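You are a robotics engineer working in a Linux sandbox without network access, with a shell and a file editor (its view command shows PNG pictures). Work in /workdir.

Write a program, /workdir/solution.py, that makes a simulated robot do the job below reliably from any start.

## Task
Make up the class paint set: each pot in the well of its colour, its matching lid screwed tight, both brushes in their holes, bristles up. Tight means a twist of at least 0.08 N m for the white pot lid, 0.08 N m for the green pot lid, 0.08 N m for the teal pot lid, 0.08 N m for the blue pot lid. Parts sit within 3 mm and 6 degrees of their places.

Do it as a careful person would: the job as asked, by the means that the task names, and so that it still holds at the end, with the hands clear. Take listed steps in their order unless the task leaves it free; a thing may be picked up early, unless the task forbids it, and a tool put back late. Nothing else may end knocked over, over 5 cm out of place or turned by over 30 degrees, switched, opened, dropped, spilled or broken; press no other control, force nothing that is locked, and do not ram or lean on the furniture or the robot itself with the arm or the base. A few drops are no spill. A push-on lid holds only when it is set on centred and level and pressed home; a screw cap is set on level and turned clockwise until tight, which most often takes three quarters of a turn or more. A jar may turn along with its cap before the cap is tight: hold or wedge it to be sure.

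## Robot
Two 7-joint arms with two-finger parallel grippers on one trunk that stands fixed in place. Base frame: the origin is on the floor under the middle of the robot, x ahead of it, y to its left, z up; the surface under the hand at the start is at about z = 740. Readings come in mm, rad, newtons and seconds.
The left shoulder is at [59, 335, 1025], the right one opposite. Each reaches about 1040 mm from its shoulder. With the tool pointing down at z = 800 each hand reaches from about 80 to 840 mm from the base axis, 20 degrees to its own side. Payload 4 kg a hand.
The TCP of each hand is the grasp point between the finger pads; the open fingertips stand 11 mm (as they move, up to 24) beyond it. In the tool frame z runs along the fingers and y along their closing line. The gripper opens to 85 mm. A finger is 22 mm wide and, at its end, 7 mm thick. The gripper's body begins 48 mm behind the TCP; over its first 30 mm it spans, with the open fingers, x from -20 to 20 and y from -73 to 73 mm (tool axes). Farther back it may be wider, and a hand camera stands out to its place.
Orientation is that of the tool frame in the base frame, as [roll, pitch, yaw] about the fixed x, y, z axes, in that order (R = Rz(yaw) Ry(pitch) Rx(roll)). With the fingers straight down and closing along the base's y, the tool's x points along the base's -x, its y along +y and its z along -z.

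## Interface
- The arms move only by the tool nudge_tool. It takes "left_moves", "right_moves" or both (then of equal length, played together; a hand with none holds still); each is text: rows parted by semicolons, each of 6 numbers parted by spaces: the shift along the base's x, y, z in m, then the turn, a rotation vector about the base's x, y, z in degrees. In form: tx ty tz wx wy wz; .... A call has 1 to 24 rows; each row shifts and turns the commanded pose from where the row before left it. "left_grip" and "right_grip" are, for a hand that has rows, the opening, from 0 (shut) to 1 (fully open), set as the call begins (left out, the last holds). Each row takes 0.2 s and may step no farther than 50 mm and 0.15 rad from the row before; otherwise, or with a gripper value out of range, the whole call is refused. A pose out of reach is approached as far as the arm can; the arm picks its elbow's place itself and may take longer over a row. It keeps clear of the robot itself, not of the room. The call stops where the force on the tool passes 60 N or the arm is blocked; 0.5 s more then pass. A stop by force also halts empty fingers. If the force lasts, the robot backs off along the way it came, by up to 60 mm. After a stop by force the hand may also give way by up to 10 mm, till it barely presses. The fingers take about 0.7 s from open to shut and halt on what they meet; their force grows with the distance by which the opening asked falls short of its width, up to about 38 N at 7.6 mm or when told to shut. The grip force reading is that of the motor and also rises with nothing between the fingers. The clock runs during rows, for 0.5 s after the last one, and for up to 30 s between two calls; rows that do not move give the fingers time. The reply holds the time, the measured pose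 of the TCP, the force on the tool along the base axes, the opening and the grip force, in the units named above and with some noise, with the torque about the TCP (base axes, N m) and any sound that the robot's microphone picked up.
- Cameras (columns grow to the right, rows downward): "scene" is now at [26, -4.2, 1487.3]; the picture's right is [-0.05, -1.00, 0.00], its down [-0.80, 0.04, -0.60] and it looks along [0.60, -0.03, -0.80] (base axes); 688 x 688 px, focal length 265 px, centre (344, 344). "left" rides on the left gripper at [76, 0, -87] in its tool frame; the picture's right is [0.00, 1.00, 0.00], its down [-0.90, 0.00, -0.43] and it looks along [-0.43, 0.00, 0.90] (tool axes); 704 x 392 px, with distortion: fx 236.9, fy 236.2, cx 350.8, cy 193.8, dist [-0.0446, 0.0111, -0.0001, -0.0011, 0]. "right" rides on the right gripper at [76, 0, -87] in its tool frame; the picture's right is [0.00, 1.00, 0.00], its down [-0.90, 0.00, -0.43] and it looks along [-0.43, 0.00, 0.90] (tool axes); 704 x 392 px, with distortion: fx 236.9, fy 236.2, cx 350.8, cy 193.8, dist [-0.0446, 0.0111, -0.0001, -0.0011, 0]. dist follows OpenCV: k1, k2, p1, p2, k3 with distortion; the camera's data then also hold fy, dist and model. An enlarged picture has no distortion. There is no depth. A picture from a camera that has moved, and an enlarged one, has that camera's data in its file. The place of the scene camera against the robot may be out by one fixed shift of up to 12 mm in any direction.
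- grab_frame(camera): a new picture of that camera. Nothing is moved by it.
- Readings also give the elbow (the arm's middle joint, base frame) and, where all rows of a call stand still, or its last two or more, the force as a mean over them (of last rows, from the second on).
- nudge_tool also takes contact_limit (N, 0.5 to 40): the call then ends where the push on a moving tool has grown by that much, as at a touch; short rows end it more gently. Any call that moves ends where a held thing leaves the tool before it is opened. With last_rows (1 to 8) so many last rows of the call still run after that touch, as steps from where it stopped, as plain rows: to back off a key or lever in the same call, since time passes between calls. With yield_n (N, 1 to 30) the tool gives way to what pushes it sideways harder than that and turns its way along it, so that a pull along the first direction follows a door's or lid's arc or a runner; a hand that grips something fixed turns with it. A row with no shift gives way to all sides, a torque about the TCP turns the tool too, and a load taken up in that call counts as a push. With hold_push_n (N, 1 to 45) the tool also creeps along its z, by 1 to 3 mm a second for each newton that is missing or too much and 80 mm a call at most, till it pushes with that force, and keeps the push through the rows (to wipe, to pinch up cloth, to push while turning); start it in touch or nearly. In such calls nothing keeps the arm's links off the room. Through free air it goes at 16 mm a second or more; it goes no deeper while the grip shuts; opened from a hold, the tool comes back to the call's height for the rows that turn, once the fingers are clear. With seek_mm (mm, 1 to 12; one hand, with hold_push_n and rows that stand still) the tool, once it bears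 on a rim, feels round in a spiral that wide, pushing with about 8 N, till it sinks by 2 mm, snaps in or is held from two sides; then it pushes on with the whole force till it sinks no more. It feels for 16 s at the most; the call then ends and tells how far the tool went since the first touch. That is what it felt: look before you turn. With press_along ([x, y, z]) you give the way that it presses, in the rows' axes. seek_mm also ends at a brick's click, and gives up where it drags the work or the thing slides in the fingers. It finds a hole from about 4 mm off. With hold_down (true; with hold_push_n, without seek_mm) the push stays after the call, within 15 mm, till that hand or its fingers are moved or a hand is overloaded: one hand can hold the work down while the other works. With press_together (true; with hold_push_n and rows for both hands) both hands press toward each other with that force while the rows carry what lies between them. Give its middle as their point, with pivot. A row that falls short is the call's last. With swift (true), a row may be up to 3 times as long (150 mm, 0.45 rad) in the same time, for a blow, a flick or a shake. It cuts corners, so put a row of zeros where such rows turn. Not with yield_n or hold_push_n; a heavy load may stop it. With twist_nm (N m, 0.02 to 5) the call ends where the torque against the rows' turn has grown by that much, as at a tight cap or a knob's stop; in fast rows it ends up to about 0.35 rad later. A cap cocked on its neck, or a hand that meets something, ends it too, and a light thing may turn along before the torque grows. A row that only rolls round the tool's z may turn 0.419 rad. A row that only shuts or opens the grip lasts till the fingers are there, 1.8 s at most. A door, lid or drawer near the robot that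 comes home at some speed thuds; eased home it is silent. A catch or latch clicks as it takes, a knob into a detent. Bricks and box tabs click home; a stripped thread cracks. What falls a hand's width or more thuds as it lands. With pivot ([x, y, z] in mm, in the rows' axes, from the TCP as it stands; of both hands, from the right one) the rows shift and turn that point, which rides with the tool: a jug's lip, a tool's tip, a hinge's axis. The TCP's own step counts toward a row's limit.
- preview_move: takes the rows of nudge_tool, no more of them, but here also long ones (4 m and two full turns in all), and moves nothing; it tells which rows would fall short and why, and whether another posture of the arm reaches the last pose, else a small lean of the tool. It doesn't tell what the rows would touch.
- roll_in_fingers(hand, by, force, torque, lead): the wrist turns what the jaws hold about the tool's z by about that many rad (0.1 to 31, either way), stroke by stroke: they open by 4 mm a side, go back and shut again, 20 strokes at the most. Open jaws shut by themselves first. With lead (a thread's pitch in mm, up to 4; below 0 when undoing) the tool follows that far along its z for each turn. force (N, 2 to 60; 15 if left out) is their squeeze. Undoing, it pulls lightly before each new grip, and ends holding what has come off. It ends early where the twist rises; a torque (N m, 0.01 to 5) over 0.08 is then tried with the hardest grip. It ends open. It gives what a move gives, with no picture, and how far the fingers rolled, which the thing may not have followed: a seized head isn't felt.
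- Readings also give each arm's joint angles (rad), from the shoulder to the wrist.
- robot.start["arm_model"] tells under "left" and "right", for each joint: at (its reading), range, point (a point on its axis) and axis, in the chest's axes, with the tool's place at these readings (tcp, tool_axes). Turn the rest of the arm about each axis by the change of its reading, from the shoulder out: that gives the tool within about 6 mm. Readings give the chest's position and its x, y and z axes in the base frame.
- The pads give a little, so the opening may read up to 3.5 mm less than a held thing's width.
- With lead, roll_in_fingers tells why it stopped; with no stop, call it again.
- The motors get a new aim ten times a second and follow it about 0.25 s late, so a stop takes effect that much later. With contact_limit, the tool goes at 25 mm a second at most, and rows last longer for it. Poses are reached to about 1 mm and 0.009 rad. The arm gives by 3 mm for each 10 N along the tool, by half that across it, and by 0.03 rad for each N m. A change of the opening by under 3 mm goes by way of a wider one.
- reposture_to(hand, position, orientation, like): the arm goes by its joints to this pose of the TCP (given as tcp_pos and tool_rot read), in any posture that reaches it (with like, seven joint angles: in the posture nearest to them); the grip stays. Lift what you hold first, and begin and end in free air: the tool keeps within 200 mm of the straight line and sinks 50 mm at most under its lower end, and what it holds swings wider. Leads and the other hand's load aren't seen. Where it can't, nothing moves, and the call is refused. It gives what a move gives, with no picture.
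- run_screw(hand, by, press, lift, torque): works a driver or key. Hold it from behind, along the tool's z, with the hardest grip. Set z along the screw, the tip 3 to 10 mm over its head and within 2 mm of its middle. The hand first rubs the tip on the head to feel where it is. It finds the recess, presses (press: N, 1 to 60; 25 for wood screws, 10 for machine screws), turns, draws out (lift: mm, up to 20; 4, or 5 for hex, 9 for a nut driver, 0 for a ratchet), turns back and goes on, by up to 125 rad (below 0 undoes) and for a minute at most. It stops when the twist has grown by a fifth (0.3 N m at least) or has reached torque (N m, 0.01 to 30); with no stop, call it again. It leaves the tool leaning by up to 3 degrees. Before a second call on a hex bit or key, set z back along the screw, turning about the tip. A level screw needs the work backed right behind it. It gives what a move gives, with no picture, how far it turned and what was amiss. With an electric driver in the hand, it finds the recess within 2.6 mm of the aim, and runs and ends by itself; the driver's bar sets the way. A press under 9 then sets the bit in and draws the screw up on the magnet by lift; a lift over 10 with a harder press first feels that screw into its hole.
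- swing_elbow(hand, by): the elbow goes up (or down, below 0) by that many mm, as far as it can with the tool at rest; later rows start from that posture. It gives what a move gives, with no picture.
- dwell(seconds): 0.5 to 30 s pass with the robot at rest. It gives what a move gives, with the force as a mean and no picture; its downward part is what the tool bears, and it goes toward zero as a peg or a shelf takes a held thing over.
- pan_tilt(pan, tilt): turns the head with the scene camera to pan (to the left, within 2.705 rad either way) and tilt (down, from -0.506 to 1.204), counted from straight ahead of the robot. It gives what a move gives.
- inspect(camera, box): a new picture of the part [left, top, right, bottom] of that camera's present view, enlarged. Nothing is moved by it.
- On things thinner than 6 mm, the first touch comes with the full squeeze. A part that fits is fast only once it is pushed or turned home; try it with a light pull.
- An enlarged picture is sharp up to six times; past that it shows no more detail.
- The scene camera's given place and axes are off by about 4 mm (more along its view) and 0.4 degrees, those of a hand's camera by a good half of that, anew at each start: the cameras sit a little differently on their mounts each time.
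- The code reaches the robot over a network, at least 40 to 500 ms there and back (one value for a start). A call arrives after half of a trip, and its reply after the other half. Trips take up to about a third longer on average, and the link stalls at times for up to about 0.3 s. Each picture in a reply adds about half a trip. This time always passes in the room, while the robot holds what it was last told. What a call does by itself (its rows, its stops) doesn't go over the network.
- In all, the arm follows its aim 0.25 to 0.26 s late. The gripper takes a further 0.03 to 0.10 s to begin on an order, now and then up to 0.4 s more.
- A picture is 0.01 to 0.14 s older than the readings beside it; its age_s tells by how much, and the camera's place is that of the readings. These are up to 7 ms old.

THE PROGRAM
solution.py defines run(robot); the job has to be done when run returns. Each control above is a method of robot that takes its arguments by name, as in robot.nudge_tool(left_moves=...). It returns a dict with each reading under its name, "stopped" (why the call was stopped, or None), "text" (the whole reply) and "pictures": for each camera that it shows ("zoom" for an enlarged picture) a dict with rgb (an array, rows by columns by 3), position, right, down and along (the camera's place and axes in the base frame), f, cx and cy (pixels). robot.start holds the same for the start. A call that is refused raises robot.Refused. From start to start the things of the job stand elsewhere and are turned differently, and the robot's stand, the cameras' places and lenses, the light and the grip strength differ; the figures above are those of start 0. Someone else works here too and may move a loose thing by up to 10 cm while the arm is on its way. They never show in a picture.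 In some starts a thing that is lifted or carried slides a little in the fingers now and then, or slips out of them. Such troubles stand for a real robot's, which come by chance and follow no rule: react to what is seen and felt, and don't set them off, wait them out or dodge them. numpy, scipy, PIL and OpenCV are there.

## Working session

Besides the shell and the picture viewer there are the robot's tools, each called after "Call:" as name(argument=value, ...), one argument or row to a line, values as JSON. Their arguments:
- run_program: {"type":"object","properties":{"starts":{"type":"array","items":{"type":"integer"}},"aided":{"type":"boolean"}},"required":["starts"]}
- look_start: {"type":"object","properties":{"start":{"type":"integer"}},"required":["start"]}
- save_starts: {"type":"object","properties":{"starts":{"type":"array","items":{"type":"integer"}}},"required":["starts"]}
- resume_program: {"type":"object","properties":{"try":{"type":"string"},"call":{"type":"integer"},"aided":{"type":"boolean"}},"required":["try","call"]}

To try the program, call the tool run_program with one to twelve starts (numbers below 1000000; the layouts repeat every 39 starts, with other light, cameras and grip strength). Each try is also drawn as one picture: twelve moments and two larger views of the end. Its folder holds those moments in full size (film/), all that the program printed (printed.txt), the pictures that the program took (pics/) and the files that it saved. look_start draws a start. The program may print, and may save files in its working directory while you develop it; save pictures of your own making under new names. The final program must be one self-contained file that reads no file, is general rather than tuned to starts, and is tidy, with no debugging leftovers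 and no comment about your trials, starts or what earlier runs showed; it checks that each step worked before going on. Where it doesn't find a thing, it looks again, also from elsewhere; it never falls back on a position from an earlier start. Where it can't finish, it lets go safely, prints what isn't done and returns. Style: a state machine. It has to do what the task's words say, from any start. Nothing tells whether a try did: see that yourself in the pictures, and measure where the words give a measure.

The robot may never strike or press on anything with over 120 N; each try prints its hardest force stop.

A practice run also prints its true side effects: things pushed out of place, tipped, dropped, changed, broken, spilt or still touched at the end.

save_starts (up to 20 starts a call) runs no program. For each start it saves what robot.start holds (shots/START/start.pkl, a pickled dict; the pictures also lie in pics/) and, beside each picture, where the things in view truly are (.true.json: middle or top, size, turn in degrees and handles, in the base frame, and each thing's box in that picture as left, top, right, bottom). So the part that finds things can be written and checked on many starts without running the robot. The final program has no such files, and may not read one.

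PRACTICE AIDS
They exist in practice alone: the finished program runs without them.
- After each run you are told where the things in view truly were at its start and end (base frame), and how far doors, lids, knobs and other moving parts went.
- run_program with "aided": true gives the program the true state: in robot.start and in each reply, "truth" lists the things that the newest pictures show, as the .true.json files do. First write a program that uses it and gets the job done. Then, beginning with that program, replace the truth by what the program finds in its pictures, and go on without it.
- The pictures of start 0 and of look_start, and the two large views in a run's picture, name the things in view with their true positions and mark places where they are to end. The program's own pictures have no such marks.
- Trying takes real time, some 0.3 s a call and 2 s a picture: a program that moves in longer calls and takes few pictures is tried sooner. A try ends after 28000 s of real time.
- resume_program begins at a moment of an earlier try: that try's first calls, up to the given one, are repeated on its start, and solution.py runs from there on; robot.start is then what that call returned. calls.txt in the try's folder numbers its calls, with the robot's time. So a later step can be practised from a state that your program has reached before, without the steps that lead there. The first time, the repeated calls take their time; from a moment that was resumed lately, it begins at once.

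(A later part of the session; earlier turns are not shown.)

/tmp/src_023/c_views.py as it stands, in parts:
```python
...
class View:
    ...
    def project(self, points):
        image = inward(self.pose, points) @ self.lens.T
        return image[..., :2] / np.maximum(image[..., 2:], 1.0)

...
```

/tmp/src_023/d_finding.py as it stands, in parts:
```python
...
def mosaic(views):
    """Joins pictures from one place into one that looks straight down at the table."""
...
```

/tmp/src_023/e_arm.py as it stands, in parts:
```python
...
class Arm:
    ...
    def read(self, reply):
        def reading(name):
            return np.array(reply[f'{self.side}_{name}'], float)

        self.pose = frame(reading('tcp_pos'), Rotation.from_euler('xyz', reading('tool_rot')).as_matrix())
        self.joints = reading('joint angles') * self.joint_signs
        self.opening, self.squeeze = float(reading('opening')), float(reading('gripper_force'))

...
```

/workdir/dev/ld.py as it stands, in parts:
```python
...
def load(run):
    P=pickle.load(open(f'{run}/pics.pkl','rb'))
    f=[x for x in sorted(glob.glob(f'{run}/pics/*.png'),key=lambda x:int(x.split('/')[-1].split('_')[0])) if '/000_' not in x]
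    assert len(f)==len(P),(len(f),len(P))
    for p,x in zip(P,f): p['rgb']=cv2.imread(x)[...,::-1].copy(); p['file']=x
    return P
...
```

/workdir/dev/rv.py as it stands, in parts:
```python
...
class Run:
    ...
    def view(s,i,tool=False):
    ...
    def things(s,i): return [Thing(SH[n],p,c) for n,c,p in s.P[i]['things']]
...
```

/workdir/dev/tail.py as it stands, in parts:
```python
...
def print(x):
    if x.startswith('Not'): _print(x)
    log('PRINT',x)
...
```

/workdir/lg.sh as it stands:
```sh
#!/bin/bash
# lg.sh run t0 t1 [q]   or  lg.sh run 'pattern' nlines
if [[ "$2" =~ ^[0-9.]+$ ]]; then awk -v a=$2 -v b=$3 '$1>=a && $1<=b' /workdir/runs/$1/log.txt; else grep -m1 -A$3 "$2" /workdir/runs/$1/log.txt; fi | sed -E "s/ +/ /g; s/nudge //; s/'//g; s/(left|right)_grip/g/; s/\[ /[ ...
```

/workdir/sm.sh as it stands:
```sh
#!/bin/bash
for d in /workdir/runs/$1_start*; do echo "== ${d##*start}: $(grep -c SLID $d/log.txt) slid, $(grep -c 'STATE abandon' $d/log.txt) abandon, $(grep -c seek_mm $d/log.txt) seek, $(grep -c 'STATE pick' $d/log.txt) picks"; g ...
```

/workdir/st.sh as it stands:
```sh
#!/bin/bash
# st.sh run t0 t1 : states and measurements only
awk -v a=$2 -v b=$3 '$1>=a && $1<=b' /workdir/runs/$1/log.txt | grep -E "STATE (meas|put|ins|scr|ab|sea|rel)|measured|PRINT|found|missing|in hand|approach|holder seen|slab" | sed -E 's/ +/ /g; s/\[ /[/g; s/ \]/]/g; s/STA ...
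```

Call:
run_program(
  starts=[78,79,80,81,82,83,84,85,86,87,88,89],
  aided=true,
)

```text
start 78: the program ran to its end; ended at 932 s after 551 calls; force stops 0; side effects: none; picture: runs/023_start78/film.png
truly, at the start (base frame, mm): paint pot holder middle [598.0, -80.0, 754.0], turned -90.0 degrees; white enamel pot middle [469.0, 42.0, 766.0], turned -166.0 degrees; green enamel pot middle [716.0, 173.0, 778.0], turned -135.0 degrees; teal enamel pot middle [711.0, 32.0, 766.0], turned -26.0 degrees; blue enamel pot middle [564.0, 347.0, 766.0], turned 41.0 degrees; chubby yellow brush middle [658.0, -410.0, 821.0], turned -89.0 degrees; chubby yellow brush middle [657.0, -340.0, 821.0], turned -89.0 degrees; white pot lid middle [443.0, -19.0, 746.0], turned -129.0 degrees; green pot lid middle [495.0, -118.0, 746.0], turned -20.0 degrees; teal pot lid middle [466.0, -262.0, 746.0], turned -172.0 degrees; blue pot lid middle [713.0, -104.0, 746.0], turned -133.0 degrees; pot board middle [627.0, 184.0, 746.0], turned -92.0 degrees; lid board middle [577.0, -382.0, 749.0], turned -89.0 degrees; leaflet middle [858.0, -105.0, 873.0], turned -90.0 degrees; teal t-shirt middle [869.0, 304.0, 777.0], its own corners (two of the hem, then the upper outer ends) [[804.0, 301.0, 745.0], [859.0, 296.0, 746.0], [905.0, 205.0, 745.0], [816.0, 377.0, 745.0]], the middle of its top edge [936.0, 292.0, 746.0], 18% lying open; cream shirt basket middle [863.0, 290.0, 770.0], turned -90.0 degrees
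truly, at the end (base frame, mm): paint pot holder middle [598.0, -80.0, 754.0], turned -90.0 degrees; white enamel pot middle [586.0, 19.0, 778.0], turned 178.0 degrees; green enamel pot middle [586.0, -47.0, 778.0], turned -91.0 degrees; teal enamel pot middle [586.0, -113.0, 778.0], turned -91.0 degrees; blue enamel pot middle [586.0, -179.0, 778.0], turned -2.0 degrees; chubby yellow brush middle [642.0, -14.0, 827.0], turned -46.0 degrees; chubby yellow brush middle [641.0, -146.0, 827.0], turned -73.0 degrees; white pot lid middle [586.0, 19.0, 801.0], turned 59.0 degrees; green pot lid middle [586.0, -47.0, 801.0], turned 168.0 degrees; teal pot lid middle [586.0, -113.0, 801.0], turned 68.0 degrees; blue pot lid middle [586.0, -179.0, 801.0], turned -94.0 degrees; lid board middle [577.0, -382.0, 749.0], turned -89.0 degrees; pot board middle [627.0, 184.0, 746.0], turned -92.0 degrees; orange t-shirt middle [867.0, -459.0, 781.0], its own corners (two of the hem, then the upper outer ends) [[849.0, -490.0, 745.0], [855.0, -431.0, 746.0], [838.0, -363.0, 745.0], [902.0, -522.0, 745.0]], the middle of its top edge [860.0, -425.0, 802.0], 16% lying open

start 79: the program ran to its end; ended at 818 s after 550 calls; force stops 0; side effects: none; picture: runs/023_start79/film.png
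truly, at the start (base frame, mm): paint pot holder middle [534.0, 12.0, 754.0], turned 166.0 degrees; white enamel pot middle [651.0, 223.0, 778.0], turned 80.0 degrees; green enamel pot middle [505.0, 384.0, 766.0], turned -40.0 degrees; teal enamel pot middle [457.0, 156.0, 766.0], turned 25.0 degrees; blue enamel pot middle [562.0, 317.0, 778.0], turned 2.0 degrees; chubby yellow brush middle [688.0, -345.0, 821.0], turned -90.0 degrees; chubby yellow brush middle [688.0, -275.0, 821.0], turned -90.0 degrees; white pot lid middle [471.0, -281.0, 746.0], turned -71.0 degrees; green pot lid middle [672.0, -448.0, 746.0], turned -179.0 degrees; teal pot lid middle [498.0, -418.0, 756.0], turned 159.0 degrees; blue pot lid middle [605.0, -187.0, 746.0], turned -123.0 degrees; pot board middle [597.0, 249.0, 746.0], turned -95.0 degrees; lid board middle [608.0, -315.0, 749.0], turned -90.0 degrees; teal t-shirt middle [869.0, 354.0, 777.0], its own corners (two of the hem, then the upper outer ends) [[804.0, 351.0, 745.0], [859.0, 346.0, 746.0], [905.0, 255.0, 745.0], [816.0, 427.0, 745.0]], the middle of its top edge [936.0, 342.0, 746.0], 18% lying open; cream shirt basket middle [863.0, 340.0, 770.0], turned -90.0 degrees; leaflet middle [859.0, -11.0, 873.0], turned -87.0 degrees
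truly, at the end (base frame, mm): paint pot holder middle [532.0, 12.0, 754.0], turned 166.0 degrees; white enamel pot middle [632.0, 0.0, 778.0], turned 74.0 degrees; green enamel pot middle [567.0, 16.0, 778.0], turned -106.0 degrees; teal enamel pot middle [503.0, 32.0, 778.0], turned 75.0 degrees; blue enamel pot middle [439.0, 47.0, 778.0], turned -16.0 degrees; chubby yellow brush middle [586.0, -47.0, 827.0], turned -63.0 degrees; chubby yellow brush middle [458.0, -15.0, 827.0], turned -57.0 degrees; white pot lid middle [632.0, 0.0, 801.0], turned 131.0 degrees; green pot lid middle [567.0, 16.0, 801.0], turned 81.0 degrees; teal pot lid middle [503.0, 32.0, 801.0], turned 168.0 degrees; blue pot lid middle [439.0, 47.0, 801.0], turned 27.0 degrees; lid board middle [608.0, -315.0, 749.0], turned -90.0 degrees; pot board middle [597.0, 249.0, 746.0], turned -95.0 degrees

start 80: the program ran to its end; ended at 1055 s after 562 calls; force stops 0; side effects: none; picture: runs/023_start80/film.png
truly, at the start (base frame, mm): paint pot holder middle [589.0, -6.0, 754.0], turned -92.0 degrees; white enamel pot middle [476.0, 99.0, 766.0], turned -10.0 degrees; green enamel pot middle [624.0, 346.0, 778.0], turned -70.0 degrees; teal enamel pot middle [688.0, 265.0, 778.0], turned 8.0 degrees; blue enamel pot middle [445.0, 390.0, 758.0], turned -98.0 degrees; chubby yellow brush middle [688.0, -295.0, 821.0], turned -90.0 degrees; chubby yellow brush middle [688.0, -225.0, 821.0], turned -90.0 degrees; white pot lid middle [714.0, 45.0, 746.0], turned 128.0 degrees; green pot lid middle [509.0, -192.0, 764.0], turned -84.0 degrees; teal pot lid middle [450.0, -286.0, 746.0], turned -166.0 degrees; blue pot lid middle [544.0, -410.0, 746.0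], turned -139.0 degrees; pot board middle [608.0, 305.0, 746.0], turned -90.0 degrees; lid board middle [608.0, -265.0, 749.0], turned -90.0 degrees
truly, at the end (base frame, mm): paint pot holder middle [589.0, -6.0, 754.0], turned -92.0 degrees; white enamel pot middle [580.0, 94.0, 778.0], turned -3.0 degrees; green enamel pot middle [578.0, 28.0, 778.0], turned -93.0 degrees; teal enamel pot middle [576.0, -38.0, 778.0], turned -3.0 degrees; blue enamel pot middle [574.0, -104.0, 778.0], turned 177.0 degrees; chubby yellow brush middle [630.0, -73.0, 827.0], turned -59.0 degrees; chubby yellow brush middle [634.0, 60.0, 827.0], turned -73.0 degrees; white pot lid middle [580.0, 94.0, 801.0], turned -45.0 degrees; green pot lid middle [578.0, 28.0, 801.0], turned 108.0 degrees; teal pot lid middle [576.0, -38.0, 801.0], turned 38.0 degrees; blue pot lid middle [574.0, -104.0, 801.0], turned 80.0 degrees; pot board middle [608.0, 305.0, 746.0], turned -90.0 degrees; lid board middle [608.0, -265.0, 749.0], turned -90.0 degrees

start 81: the program ran to its end; ended at 844 s after 561 calls; force stops 0; side effects: none; picture: runs/023_start81/film.png
truly, at the start (base frame, mm): paint pot holder middle [598.0, 70.0, 754.0], turned -90.0 degrees; white enamel pot middle [448.0, 104.0, 766.0], turned 161.0 degrees; green enamel pot middle [644.0, 344.0, 778.0], turned -173.0 degrees; teal enamel pot middle [518.0, 454.0, 778.0], turned 140.0 degrees; blue enamel pot middle [701.0, 88.0, 766.0], turned 115.0 degrees; chubby yellow brush middle [699.0, -240.0, 821.0], turned -94.0 degrees; chubby yellow brush middle [704.0, -170.0, 821.0], turned -94.0 degrees; white pot lid middle [466.0, 19.0, 746.0], turned -16.0 degrees; green pot lid middle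 [732.0, -135.0, 764.0], turned 85.0 degrees; teal pot lid middle [447.0, -192.0, 746.0], turned -20.0 degrees; blue pot lid middle [507.0, -115.0, 757.0], turned -95.0 degrees; pot board middle [606.0, 359.0, 746.0], turned -99.0 degrees
truly, at the end (base frame, mm): paint pot holder middle [598.0, 70.0, 754.0], turned -90.0 degrees; white enamel pot middle [586.0, 169.0, 778.0], turned 178.0 degrees; green enamel pot middle [586.0, 104.0, 778.0], turned -180.0 degrees; teal enamel pot middle [586.0, 37.0, 778.0], turned 88.0 degrees; blue enamel pot middle [586.0, -29.0, 778.0], turned 88.0 degrees; chubby yellow brush middle [641.0, 136.0, 827.0], turned -52.0 degrees; chubby yellow brush middle [642.0, 5.0, 827.0], turned -80.0 degrees; white pot lid middle [586.0, 169.0, 801.0], turned -168.0 degrees; green pot lid middle [586.0, 104.0, 801.0], turned -21.0 degrees; teal pot lid middle [586.0, 37.0, 801.0], turned -171.0 degrees; blue pot lid middle [586.0, -29.0, 801.0], turned 0.0 degrees; pot board middle [606.0, 359.0, 746.0], turned -99.0 degrees; lid board middle [621.0, -204.0, 749.0], turned -94.0 degrees

start 82: the program ran to its end; ended at 954 s after 567 calls; force stops 0; side effects: none; picture: runs/023_start82/film.png
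truly, at the start (base frame, mm): paint pot holder middle [560.0, 63.0, 754.0], turned 13.0 degrees; white enamel pot middle [522.0, 453.0, 766.0], turned -165.0 degrees; green enamel pot middle [514.0, 372.0, 766.0], turned 60.0 degrees; teal enamel pot middle [585.0, 335.0, 778.0], turned 92.0 degrees; blue enamel pot middle [541.0, 212.0, 766.0], turned 112.0 degrees; chubby yellow brush middle [738.0, -245.0, 821.0], turned -90.0 degrees; chubby yellow brush middle [738.0, -175.0, 821.0], turned -90.0 degrees; white pot lid middle [743.0, -126.0, 764.0], turned 123.0 degrees; green pot lid middle [492.0, -290.0, 746.0], turned -61.0 degrees; teal pot lid middle [747.0, -338.0, 746.0], turned -90.0 degrees; blue pot lid middle [659.0, -364.0, 746.0], turned -78.0 degrees; pot board middle [672.0, 369.0, 746.0], turned -94.0 degrees
truly, at the end (base frame, mm): paint pot holder middle [560.0, 63.0, 754.0], turned 12.0 degrees; white enamel pot middle [466.0, 30.0, 778.0], turned 101.0 degrees; green enamel pot middle [530.0, 44.0, 778.0], turned 101.0 degrees; teal enamel pot middle [595.0, 58.0, 778.0], turned 101.0 degrees; blue enamel pot middle [659.0, 72.0, 778.0], turned 101.0 degrees; chubby yellow brush middle [485.0, 91.0, 827.0], turned -54.0 degrees; chubby yellow brush middle [615.0, 119.0, 827.0], turned -61.0 degrees; white pot lid middle [466.0, 30.0, 801.0], turned -56.0 degrees; green pot lid middle [530.0, 44.0, 801.0], turned 161.0 degrees; teal pot lid middle [595.0, 58.0, 801.0], turned -157.0 degrees; blue pot lid middle [659.0, 72.0, 801.0], turned -43.0 degrees; pot board middle [672.0, 369.0, 746.0], turned -94.0 degrees; lid board middle [658.0, -215.0, 749.0], turned -90.0 degrees

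start 83: the program ran to its end; ended at 912 s after 578 calls; force stops 0; side effects: none; picture: runs/023_start83/film.png
truly, at the start (base frame, mm): paint pot holder middle [559.0, 44.0, 754.0], turned -5.0 degrees; white enamel pot middle [752.0, 330.0, 778.0], turned -179.0 degrees; green enamel pot middle [783.0, 236.0, 766.0], turned -12.0 degrees; teal enamel pot middle [499.0, 183.0, 766.0], turned -66.0 degrees; blue enamel pot middle [515.0, 376.0, 766.0], turned -170.0 degrees; chubby yellow brush middle [752.0, -251.0, 821.0], turned -96.0 degrees; chubby yellow brush middle [760.0, -181.0, 821.0], turned -96.0 degrees; white pot lid middle [671.0, -219.0, 764.0], turned 91.0 degrees; green pot lid middle [551.0, -357.0, 746.0], turned 0.0 degrees; teal pot lid middle [718.0, -73.0, 746.0], turned 46.0 degrees; blue pot lid middle [541.0, -251.0, 746.0], turned 105.0 degrees; lid board middle [676.0, -213.0, 749.0], turned -96.0 degrees
truly, at the end (base frame, mm): paint pot holder middle [559.0, 44.0, 754.0], turned -5.0 degrees; white enamel pot middle [459.0, 40.0, 778.0], turned 174.0 degrees; green enamel pot middle [525.0, 35.0, 778.0], turned -6.0 degrees; teal enamel pot middle [590.0, 30.0, 778.0], turned -96.0 degrees; blue enamel pot middle [656.0, 25.0, 778.0], turned 174.0 degrees; chubby yellow brush middle [496.0, 94.0, 827.0], turned -58.0 degrees; chubby yellow brush middle [627.0, 83.0, 827.0], turned -61.0 degrees; white pot lid middle [459.0, 40.0, 801.0], turned -55.0 degrees; green pot lid middle [525.0, 35.0, 801.0], turned -141.0 degrees; teal pot lid middle [590.0, 30.0, 801.0], turned -148.0 degrees; blue pot lid middle [656.0, 25.0, 801.0], turned -47.0 degrees; pot board middle [658.0, 355.0, 746.0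], turned -90.0 degrees; lid board middle [676.0, -213.0, 749.0], turned -96.0 degrees

start 84: the program ran to its end; ended at 904 s after 622 calls; force stops 0; side effects: none; picture: runs/023_start84/film.png
truly, at the start (base frame, mm): paint pot holder middle [655.0, 53.0, 754.0], turned -88.0 degrees; white enamel pot middle [508.0, 74.0, 766.0], turned -11.0 degrees; green enamel pot middle [760.0, 396.0, 778.0], turned -110.0 degrees; teal enamel pot middle [485.0, 386.0, 758.0], turned -85.0 degrees; blue enamel pot middle [767.0, 162.0, 766.0], turned 3.0 degrees; chubby yellow brush middle [738.0, -245.0, 821.0], turned -90.0 degrees; chubby yellow brush middle [738.0, -175.0, 821.0], turned -90.0 degrees; white pot lid middle [584.0, -341.0, 746.0], turned 9.0 degrees; green pot lid middle [693.0, -271.0, 764.0], turned -66.0 degrees; teal pot lid middle [762.0, -46.0, 746.0], turned -114.0 degrees; blue pot lid middle [506.0, -62.0, 746.0], turned -125.0 degrees; lid board middle [658.0, -215.0, 749.0], turned -90.0 degrees
truly, at the end (base frame, mm): paint pot holder middle [655.0, 53.0, 754.0], turned -88.0 degrees; white enamel pot middle [640.0, 152.0, 778.0], turned 0.0 degrees; green enamel pot middle [642.0, 86.0, 778.0], turned -180.0 degrees; teal enamel pot middle [644.0, 20.0, 778.0], turned -180.0 degrees; blue enamel pot middle [646.0, -46.0, 778.0], turned 0.0 degrees; chubby yellow brush middle [701.0, -11.0, 827.0], turned -62.0 degrees; chubby yellow brush middle [698.0, 120.0, 827.0], turned -4.0 degrees; white pot lid middle [640.0, 152.0, 801.0], turned -114.0 degrees; green pot lid middle [642.0, 86.0, 801.0], turned 164.0 degrees; teal pot lid middle [644.0, 20.0, 801.0], turned 78.0 degrees; blue pot lid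 middle [646.0, -46.0, 801.0], turned 49.0 degrees; pot board middle [663.0, 342.0, 746.0], turned -83.0 degrees; lid board middle [658.0, -215.0, 749.0], turned -90.0 degrees

start 85: the program ran to its end; ended at 1051 s after 610 calls; force stops 0; side effects: none; picture: runs/023_start85/film.png
truly, at the start (base frame, mm): paint pot holder middle [520.0, -2.0, 754.0], turned 149.0 degrees; white enamel pot middle [785.0, 111.0, 758.0], turned 27.0 degrees; green enamel pot middle [549.0, 286.0, 778.0], turned -36.0 degrees; teal enamel pot middle [563.0, 343.0, 778.0], turned 91.0 degrees; blue enamel pot middle [489.0, 201.0, 758.0], turned -89.0 degrees; chubby yellow brush middle [702.0, -353.0, 821.0], turned -89.0 degrees; chubby yellow brush middle [701.0, -283.0, 821.0], turned -89.0 degrees; white pot lid middle [656.0, -279.0, 764.0], turned -104.0 degrees; green pot lid middle [635.0, -444.0, 757.0], turned 10.0 degrees; teal pot lid middle [685.0, -395.0, 764.0], turned 18.0 degrees; blue pot lid middle [515.0, -428.0, 756.0], turned 142.0 degrees; lid board middle [622.0, -325.0, 749.0], turned -89.0 degrees; pot board middle [658.0, 255.0, 746.0], turned -90.0 degrees
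truly, at the end (base frame, mm): paint pot holder middle [520.0, -2.0, 754.0], turned 149.0 degrees; white enamel pot middle [612.0, -43.0, 778.0], turned 57.0 degrees; green enamel pot middle [555.0, -9.0, 778.0], turned -122.0 degrees; teal enamel pot middle [498.0, 25.0, 778.0], turned 58.0 degrees; blue enamel pot middle [441.0, 59.0, 778.0], turned -122.0 degrees; chubby yellow brush middle [441.0, -7.0, 827.0], turned -48.0 degrees; chubby yellow brush middle [555.0, -74.0, 827.0], turned -56.0 degrees; white pot lid middle [612.0, -43.0, 801.0], turned 128.0 degrees; green pot lid middle [555.0, -9.0, 801.0], turned -112.0 degrees; teal pot lid middle [498.0, 25.0, 801.0], turned -136.0 degrees; blue pot lid middle [441.0, 59.0, 801.0], turned 128.0 degrees; lid board middle [622.0, -325.0, 749.0], turned -89.0 degrees; pot board middle [658.0, 255.0, 746.0], turned -90.0 degrees

start 86: the program ran to its end; ended at 1139 s after 743 calls; force stops 0; side effects: none; picture: runs/023_start86/film.png
truly, at the start (base frame, mm): paint pot holder middle [475.0, 53.0, 754.0], turned 156.0 degrees; white enamel pot middle [732.0, 95.0, 766.0], turned -35.0 degrees; green enamel pot middle [573.0, 303.0, 778.0], turned 84.0 degrees; teal enamel pot middle [515.0, 401.0, 778.0], turned 48.0 degrees; blue enamel pot middle [751.0, 313.0, 758.0], turned 75.0 degrees; chubby yellow brush middle [693.0, -267.0, 821.0], turned -94.0 degrees; chubby yellow brush middle [698.0, -197.0, 821.0], turned -94.0 degrees; white pot lid middle [682.0, -40.0, 746.0], turned -85.0 degrees; green pot lid middle [651.0, -250.0, 764.0], turned -157.0 degrees; teal pot lid middle [752.0, -326.0, 746.0], turned -73.0 degrees; blue pot lid middle [610.0, -318.0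, 764.0], turned -172.0 degrees; pot board middle [598.0, 318.0, 746.0], turned -83.0 degrees; lid board middle [615.0, -232.0, 749.0], turned -94.0 degrees
truly, at the end (base frame, mm): paint pot holder middle [475.0, 53.0, 754.0], turned 156.0 degrees; white enamel pot middle [571.0, 23.0, 778.0], turned -26.0 degrees; green enamel pot middle [510.0, 50.0, 778.0], turned 64.0 degrees; teal enamel pot middle [450.0, 77.0, 778.0], turned -116.0 degrees; blue enamel pot middle [390.0, 104.0, 778.0], turned 154.0 degrees; chubby yellow brush middle [397.0, 39.0, 827.0], turned -49.0 degrees; chubby yellow brush middle [517.0, -14.0, 827.0], turned -74.0 degrees; white pot lid middle [571.0, 23.0, 801.0], turned 101.0 degrees; green pot lid middle [510.0, 50.0, 801.0], turned 62.0 degrees; teal pot lid middle [450.0, 77.0, 801.0], turned -86.0 degrees; blue pot lid middle [390.0, 104.0, 801.0], turned 60.0 degrees; pot board middle [598.0, 318.0, 746.0], turned -83.0 degrees; lid board middle [615.0, -232.0, 749.0], turned -94.0 degrees

start 87: the program ran to its end; ended at 983 s after 649 calls; force stops 0; side effects: none; picture: runs/023_start87/film.png
truly, at the start (base frame, mm): paint pot holder middle [535.0, -53.0, 754.0], turned -169.0 degrees; white enamel pot middle [733.0, 84.0, 766.0], turned -159.0 degrees; green enamel pot middle [598.0, 58.0, 758.0], turned -9.0 degrees; teal enamel pot middle [629.0, 333.0, 766.0], turned 161.0 degrees; blue enamel pot middle [547.0, 178.0, 778.0], turned 58.0 degrees; chubby yellow brush middle [715.0, -405.0, 821.0], turned -88.0 degrees; chubby yellow brush middle [713.0, -335.0, 821.0], turned -88.0 degrees; white pot lid middle [482.0, -492.0, 746.0], turned -4.0 degrees; green pot lid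 middle [533.0, -445.0, 764.0], turned -110.0 degrees; teal pot lid middle [738.0, -225.0, 746.0], turned -94.0 degrees; blue pot lid middle [675.0, -286.0, 764.0], turned 171.0 degrees; pot board middle [600.0, 197.0, 746.0], turned -86.0 degrees; lid board middle [635.0, -377.0, 749.0], turned -88.0 degrees; leaflet middle [873.0, -86.0, 873.0], turned -91.0 degrees; orange t-shirt middle [867.0, -458.0, 781.0], its own corners (two of the hem, then the upper outer ends) [[849.0, -490.0, 745.0], [856.0, -430.0, 746.0], [838.0, -362.0, 745.0], [902.0, -522.0, 745.0]], the middle of its top edge [860.0, -425.0, 802.0], 16% lying open; teal t-shirt middle [869.0, 304.0, 777.0], its own corners (two of the hem, then the upper outer ends) [[804.0, 302.0, 745.0], [858.0, 296.0, 746.0], [905.0, 205.0, 745.0], [816.0, 377.0, 745.0]], the middle of its top edge [936.0, 292.0, 746.0], 18% lying open
truly, at the end (base frame, mm): paint pot holder middle [535.0, -52.0, 754.0], turned -169.0 degrees; white enamel pot middle [630.0, -21.0, 778.0], turned -170.0 degrees; green enamel pot middle [565.0, -34.0, 778.0], turned 100.0 degrees; teal enamel pot middle [500.0, -47.0, 778.0], turned -170.0 degrees; blue enamel pot middle [436.0, -60.0, 778.0], turned 10.0 degrees; chubby yellow brush middle [608.0, -82.0, 827.0], turned -51.0 degrees; chubby yellow brush middle [479.0, -108.0, 827.0], turned -67.0 degrees; white pot lid middle [630.0, -21.0, 801.0], turned -139.0 degrees; green pot lid middle [565.0, -34.0, 801.0], turned 104.0 degrees; teal pot lid middle [500.0, -47.0, 801.0], turned 105.0 degrees; blue pot lid middle [436.0, -60.0, 801.0], turned 37.0 degrees; lid board middle [635.0, -377.0, 749.0], turned -88.0 degrees; pot board middle [600.0, 197.0, 746.0], turned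 -87.0 degrees; orange t-shirt middle [867.0, -458.0, 781.0], its own corners (two of the hem, then the upper outer ends) [[849.0, -490.0, 745.0], [856.0, -430.0, 746.0], [838.0, -362.0, 745.0], [902.0, -522.0, 745.0]], the middle of its top edge [860.0, -425.0, 802.0], 16% lying open

start 88: the program ran to its end; ended at 939 s after 597 calls; force stops 0; side effects: none; picture: runs/023_start88/film.png
truly, at the start (base frame, mm): paint pot holder middle [645.0, 63.0, 754.0], turned -89.0 degrees; white enamel pot middle [657.0, 419.0, 778.0], turned -113.0 degrees; green enamel pot middle [754.0, 159.0, 766.0], turned -149.0 degrees; teal enamel pot middle [591.0, 484.0, 766.0], turned -14.0 degrees; blue enamel pot middle [534.0, 80.0, 766.0], turned 57.0 degrees; chubby yellow brush middle [698.0, -252.0, 821.0], turned -99.0 degrees; chubby yellow brush middle [708.0, -183.0, 821.0], turned -99.0 degrees; white pot lid middle [737.0, -266.0, 757.0], turned 83.0 degrees; green pot lid middle [692.0, -141.0, 764.0], turned 5.0 degrees; teal pot lid middle [698.0, -344.0, 746.0], turned -85.0 degrees; blue pot lid middle [500.0, 4.0, 746.0], turned -156.0 degrees; pot board middle [651.0, 337.0, 746.0], turned -90.0 degrees
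truly, at the end (base frame, mm): paint pot holder middle [645.0, 63.0, 754.0], turned -89.0 degrees; white enamel pot middle [631.0, 161.0, 778.0], turned -91.0 degrees; green enamel pot middle [632.0, 96.0, 778.0], turned 91.0 degrees; teal enamel pot middle [634.0, 29.0, 778.0], turned 1.0 degrees; blue enamel pot middle [635.0, -36.0, 778.0], turned 0.0 degrees; chubby yellow brush middle [687.0, 129.0, 827.0], turned -70.0 degrees; chubby yellow brush middle [690.0, -3.0, 827.0], turned -59.0 degrees; white pot lid middle [631.0, 161.0, 801.0], turned -74.0 degrees; green pot lid middle [632.0, 96.0, 801.0], turned -128.0 degrees; teal pot lid middle [634.0, 29.0, 801.0], turned -153.0 degrees; blue pot lid middle [635.0, -36.0, 801.0], turned 18.0 degrees; pot board middle [651.0, 337.0, 746.0], turned -90.0 degrees; lid board middle [623.0, -211.0, 749.0], turned -99.0 degrees

start 89: the program ran to its end; ended at 878 s after 579 calls; force stops 0; side effects: none; picture: runs/023_start89/film.png
truly, at the start (base frame, mm): paint pot holder middle [648.0, 70.0, 754.0], turned -90.0 degrees; white enamel pot middle [544.0, 108.0, 766.0], turned -120.0 degrees; green enamel pot middle [510.0, 249.0, 766.0], turned 133.0 degrees; teal enamel pot middle [749.0, 390.0, 778.0], turned -169.0 degrees; blue enamel pot middle [763.0, 138.0, 766.0], turned 81.0 degrees; chubby yellow brush middle [737.0, -251.0, 821.0], turned -96.0 degrees; chubby yellow brush middle [745.0, -182.0, 821.0], turned -96.0 degrees; white pot lid middle [775.0, 18.0, 746.0], turned -166.0 degrees; green pot lid middle [575.0, -139.0, 764.0], turned 62.0 degrees; teal pot lid middle [596.0, -240.0, 764.0], turned -128.0 degrees; blue pot lid middle [501.0, -208.0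, 746.0], turned -88.0 degrees; lid board middle [661.0, -213.0, 749.0], turned -96.0 degrees; pot board middle [640.0, 356.0, 746.0], turned -88.0 degrees
truly, at the end (base frame, mm): paint pot holder middle [648.0, 70.0, 754.0], turned -90.0 degrees; white enamel pot middle [636.0, 169.0, 778.0], turned -92.0 degrees; green enamel pot middle [636.0, 103.0, 778.0], turned 179.0 degrees; teal enamel pot middle [636.0, 37.0, 778.0], turned 178.0 degrees; blue enamel pot middle [636.0, -29.0, 778.0], turned 89.0 degrees; chubby yellow brush middle [692.0, 3.0, 827.0], turned -75.0 degrees; chubby yellow brush middle [692.0, 136.0, 827.0], turned -38.0 degrees; white pot lid middle [636.0, 169.0, 801.0], turned 27.0 degrees; green pot lid middle [636.0, 103.0, 801.0], turned -88.0 degrees; teal pot lid middle [636.0, 37.0, 801.0], turned 65.0 degrees; blue pot lid middle [636.0, -29.0, 801.0], turned 108.0 degrees; pot board middle [640.0, 356.0, 746.0], turned -88.0 degrees; lid board middle [661.0, -213.0, 749.0], turned -96.0 degrees
```

```bash
cd /workdir; ./sm.sh 023; cat runs/023_*/printed.txt; grep -c "REFUSED" runs/023_*/log.txt | tr '\n' ' '; grep -h "STATE drag\|STATE make_room\|STATE search\|sound\|heard" runs/023_*/log.txt | cut -c1-60 | head -20; grep -h "twist_nm': 0.2" runs/023_*/log.txt | sed -E 's/.*Mz ([^ ]+) .*(stopped in row [0-9]+).*/\1 \2/' | cut -c1-60 | sort | uniq -c | sort -rn | head -30
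```

```text
== 78: 1 slid, 0 abandon, 0 seek, 10 picks
== 79: 0 slid, 0 abandon, 1 seek, 10 picks
== 80: 0 slid, 0 abandon, 0 seek, 11 picks
== 81: 1 slid, 0 abandon, 0 seek, 10 picks
== 82: 1 slid, 0 abandon, 1 seek, 11 picks
== 83: 1 slid, 0 abandon, 0 seek, 11 picks
== 84: 0 slid, 0 abandon, 0 seek, 14 picks
 1 pick, teal pot: the arm cannot get there
 1 pick, white lid: it has moved
 1 pick, yellow brush: it has moved
== 85: 1 slid, 0 abandon, 1 seek, 12 picks
== 86: 3 slid, 0 abandon, 0 seek, 17 picks
 1 carry, teal pot: the held thing left the tool
 1 pick, teal pot: the arm cannot get there
== 87: 2 slid, 0 abandon, 1 seek, 13 picks
 1 carry, teal pot: the held thing left the tool
 1 pick, green pot: the arm cannot get there
== 88: 0 slid, 0 abandon, 0 seek, 10 picks
 3 measure, white lid: it is not where it seemed to be
== 89: 3 slid, 0 abandon, 0 seek, 11 picks
 1 carry, yellow brush: the held thing left the tool
runs/023_start78/log.txt:0 runs/023_start79/log.txt:0 runs/023_start80/log.txt:0 runs/023_start81/log.txt:0 runs/023_start82/log.txt:0 runs/023_start83/log.txt:0 runs/023_start84/log.txt:0 runs/023_start85/log.txt:0 runs/023_start86/log.txt:0 runs/023_start87/log.txt:0 runs/023_start88/log.txt:0 runs/023_start89/log.txt:0  820.3   #538 r nudge  [ 729.6 -121.1 1021.6] F [-0.6  2.2 -
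      4 0.1 stopped in row 6
      3 0.1 stopped in row 8
      3 0.09 stopped in row 8
      3 0.08 stopped in row 8
      3 0.06 stopped in row 6
      2 0.13 stopped in row 6
      2 0.11 stopped in row 6
      2 0.06 stopped in row 8
      2 0.04 stopped in row 8
      2 0.01 stopped in row 8
      1 0.2 stopped in row 8
      1 0.19 stopped in row 8
      1 0.18 stopped in row 6
      1 0.16 stopped in row 8
      1 0.15 stopped in row 6
      1 0.12 stopped in row 8
      1 0.12 stopped in row 6
      1 0.12 stopped in row 5
      1 0.11 stopped in row 8
      1 0.09 stopped in row 6
      1 0.09 stopped in row 5
      1 0.08 stopped in row 6
      1 0.07 stopped in row 8
      1 0.06 stopped in row 7
      1 0.05 stopped in row 9
      1 0.05 stopped in row 8
      1 0.05 stopped in row 5
      1 0.05 stopped in row 4
      1 0.03 stopped in row 9
      1 0.02 stopped in row 9
```

```bash
cd /workdir && python - <<'E'
import pickle
P=pickle.load(open('runs/023_start88/pics.pkl','rb'))
print([t for t in P[-3]['truth'] if 'white' in t['name'] or 'brush' in t['name']])
E
./st.sh 023_start88 280 620 | grep -B1 -A2 "white lid" | grep -v "in hand\|^--" | head -30; for s in 84 86 87; do grep -B3 "cannot get there" runs/023_start$s/log.txt | grep "PREVIEW\|measured" | cut -c1-200; done; ./lg.sh 023_start88 "STATE screw" 32 | cut -c1-120
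```

```text
[{'name': 'white enamel pot', 'centre': [631.0, 161.0, 778.0], 'size': [36.0, 36.0, 52.0], 'yaw': -91.0, 'tilt': 0, 'foot_top_z': [752.0, 804.0]}, {'name': 'chubby yellow brush', 'centre': [687.0, 129.0, 827.0], 'size': [12.0, 12.0, 150.0], 'yaw': -70.0, 'tilt': 0, 'foot_top_z': [752.0, 902.0]}, {'name': 'chubby yellow brush', 'centre': [690.0, -3.0, 827.0], 'size': [12.0, 12.0, 150.0], 'yaw': -59.0, 'tilt': 0, 'foot_top_z': [752.0, 902.0]}, {'name': 'white pot lid', 'centre': [631.0, 161.0, 801.0], 'size': [34.0, 34.0, 13.0], 'yaw': -74.0, 'tilt': 0, 'foot_top_z': [794.0, 807.0]}]
 283.9 measure white lid pic 59
 291.8 missing white lid
 291.8 PRINT measure, white lid: it is not where it seemed to be
 298.0 found white lid [419.6 -571.9 757.7] [0. -0.7 0.6] [15.9 0.6 0.7]
 298.0 measure white lid pic 65
 306.7 missing white lid
 306.7 PRINT measure, white lid: it is not where it seemed to be
 312.8 found white lid [492.9 -571.9 757.8] [-0. -0.7 0.6] [15.2 0.5 0.8]
 312.8 measure white lid pic 71
 321.1 missing white lid
 321.1 PRINT measure, white lid: it is not where it seemed to be
 327.3 found white lid [747.4 -271.5 757.7] [-0.3 -0.9 -0.0] [17.8 0.7 0.4]
 327.3 measure green lid pic 77
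 336.9 measured green lid [692.0 -141.3 764.0] [0.0 0.0 1.]
 260.9   PREVIEW left hand would fall short row 5, 6 (row 5: joint 4 at its end (1 is at the shoulder); short by 26.0 mm and 0.244 rad; another posture of the arm reaches the last pose)
 261.0   PREVIEW right hand would fall short row 5, 7 (row 5: joint 4 at its end (1 is at the shoulder); short by 15.0 mm and 0.087 rad; another posture of the arm reaches the last pose)
 322.6   PREVIEW right hand would fall short row 5, 6 (row 5: joint 4 at its end (1 is at the shoulder); short by 31.0 mm and 0.262 rad; another posture of the arm reaches the last pose)
 382.7 STATE screw green lid pic 90
 387.8 #266 l [632.3 95.7 866.5] F [0.3 0.2 -0.7] Mz -0.01 op 44.8 0.0 
 389.1 #268 l {g: 0.51} [632.2 95.9 865.] F [0.3 0.2 0.4] Mz 0.02 op 43.1 0.0 
 391.4 #269 l {cl: 4} [630.8 95.5 826.] F [0.2 0.2 -0.2] Mz 0.01 op 43.1 0.0 
 391.4 approach fix [-0.15 -0.39 -0.] err [-0.7 0. 0.4 -0. -0. -0.1] tool z [0. 0. -1.] w 34
 392.7 #270 l {g: 0.35} [630.9 95.4 825.9] F [0.2 0.1 0.1] Mz 0.01 op 33.4 12.2 
 397.4 #271 l {twist_nm: 0.14} [631.3 95.6 824.9] F [2.3 1. 2.8] Mz 0.0 op 33.4 12.2 
 398.7 #272 l {g: 0.51} [630.6 95.3 823.3] F [-0.5 -0.3 -0.5] Mz 0.02 op 43.3 0.1 
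 403.7 #273 l [632.8 96. 824.2] F [-0.3 -1.5 0.3] Mz 0.03 op 43.3 0.0 
 405.0 #274 l {g: 0.35} [632.9 96. 824.3] F [0.4 0.3 -0.5] Mz 0.04 op 34.0 12.5 
 409.7 #275 l {twist_nm: 0.14} [631.1 94.4 823.2] F [0.7 -0.9 3.] Mz -0.02 op 34.0 12.1 
 410.9 #276 l {g: 0.51} [630.6 95.1 822.3] F [-0.3 0. 0.3] Mz 0.03 op 43.7 0.0 
 416.0 #277 l [631.4 94.6 822.8] F [0.4 0.6 0.2] Mz -0.02 op 43.7 0.0 
 417.3 #278 l {g: 0.35} [631.3 94.7 822.7] F [-0.6 0. 0.4] Mz 0.01 op 34.1 12.0 
 422.5 #279 l {twist_nm: 0.14} [631.6 95.7 821.5] F [2. -0.1 1.6] Mz -0.01 op 34.1 11.2 
 423.8 #280 l {g: 0.51} [631.2 95.7 821.4] F [0.4 0. -0.9] Mz 0.01 op 43.6 0.0 
 428.9 #281 l [632.1 95.2 821.2] F [0.3 -0.5 -0.2] Mz 0.02 op 43.6 0.0 
 430.1 #282 l {g: 0.35} [632.2 95.5 821.1] F [0.5 -0.8 0.5] Mz -0.03 op 33.6 11.2 
 433.5 #283 l {twist_nm: 0.14} [631.2 95.8 821.1] F [-0.2 -0.6 -0.6] Mz -0.06 op 33.6 11.5 STOP 13: the torque grew by t
 434.7 #284 l {g: 0.0} [631.2 95.8 821.2] F [0.4 -0.8 0.2] Mz 0.0 op 33.6 37.1 
 437.0 #285 l {twist_nm: 0.2} [631.5 95.7 821.1] F [0.2 -0.6 -0.2] Mz 0.11 op 33.6 36.6 STOP 6: the torque grew by the a
 438.3 #286 l {g: 0.51} [631.4 95.7 821.1] F [0.3 -0.2 0.2] Mz 0.01 op 43.5 0.1 
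 440.0 #287 l [631.2 96.2 861.4] F [-0.2 -0.1 -0.5] Mz 0.02 op 43.5 0.1 
 440.0 STATE check_lid green lid pic 91
 443.3 #289 l [623.5 211.3 960.] F [-0.8 -0.7 0.2] Mz 0.03 op 43.5 0.0 
 446.4 #292 l [565.6 64.8 960.] F [0. -1.1 -0.8] Mz -0.04 op 43.5 0.1 
 446.4 measured green lid [631.55 95.87 800.36] [0.01 -0.01 1.]
 446.4 STATE survey green lid pic 93
 448.3 #294 l [564.5 65. 999.8] F [0.9 -0.3 -0.8] Mz 0.01 op 43.5 0.1 
 453.1 #296 l [481.2 509.9 999.4] F [0. 0.1 0.3] Mz 0.02 op 43.5 0.1 
 454.1 #297 l repos [480.1 509.7 999.5] F [0.3 0.1 0.1] Mz 0.0 op 43.5 0.1 
 454.1 STATE measure blue lid pic 96
 461.0 #302 l [507.4 97.1 961.7] F [-0.4 0.2 0.] Mz -0.02 op 43.5 0.1 
```

```bash
cd /workdir && cat > dev/t26.py <<'E'
exec(open('dev/pw.py').read())
r=Run(sys.argv[1]);i=int(sys.argv[2]);m=mosaic([r.view(k) for k in (i,i+1,i+2)])
im=np.clip(m.rgb*170,0,255).astype(np.uint8)[...,::-1].copy()
for t in r.things(i+3)[3:]:
    cv2.polylines(im,[cv2.convexHull(m.project(t.skin).astype(np.int32))],True,(0,0,255),1)
cv2.imwrite('v/a.png',cv2.resize(im,None,fx=.6,fy=.6,interpolation=cv2.INTER_AREA))
E
python dev/t26.py 023_start88 62
```

```text
(no output)
```

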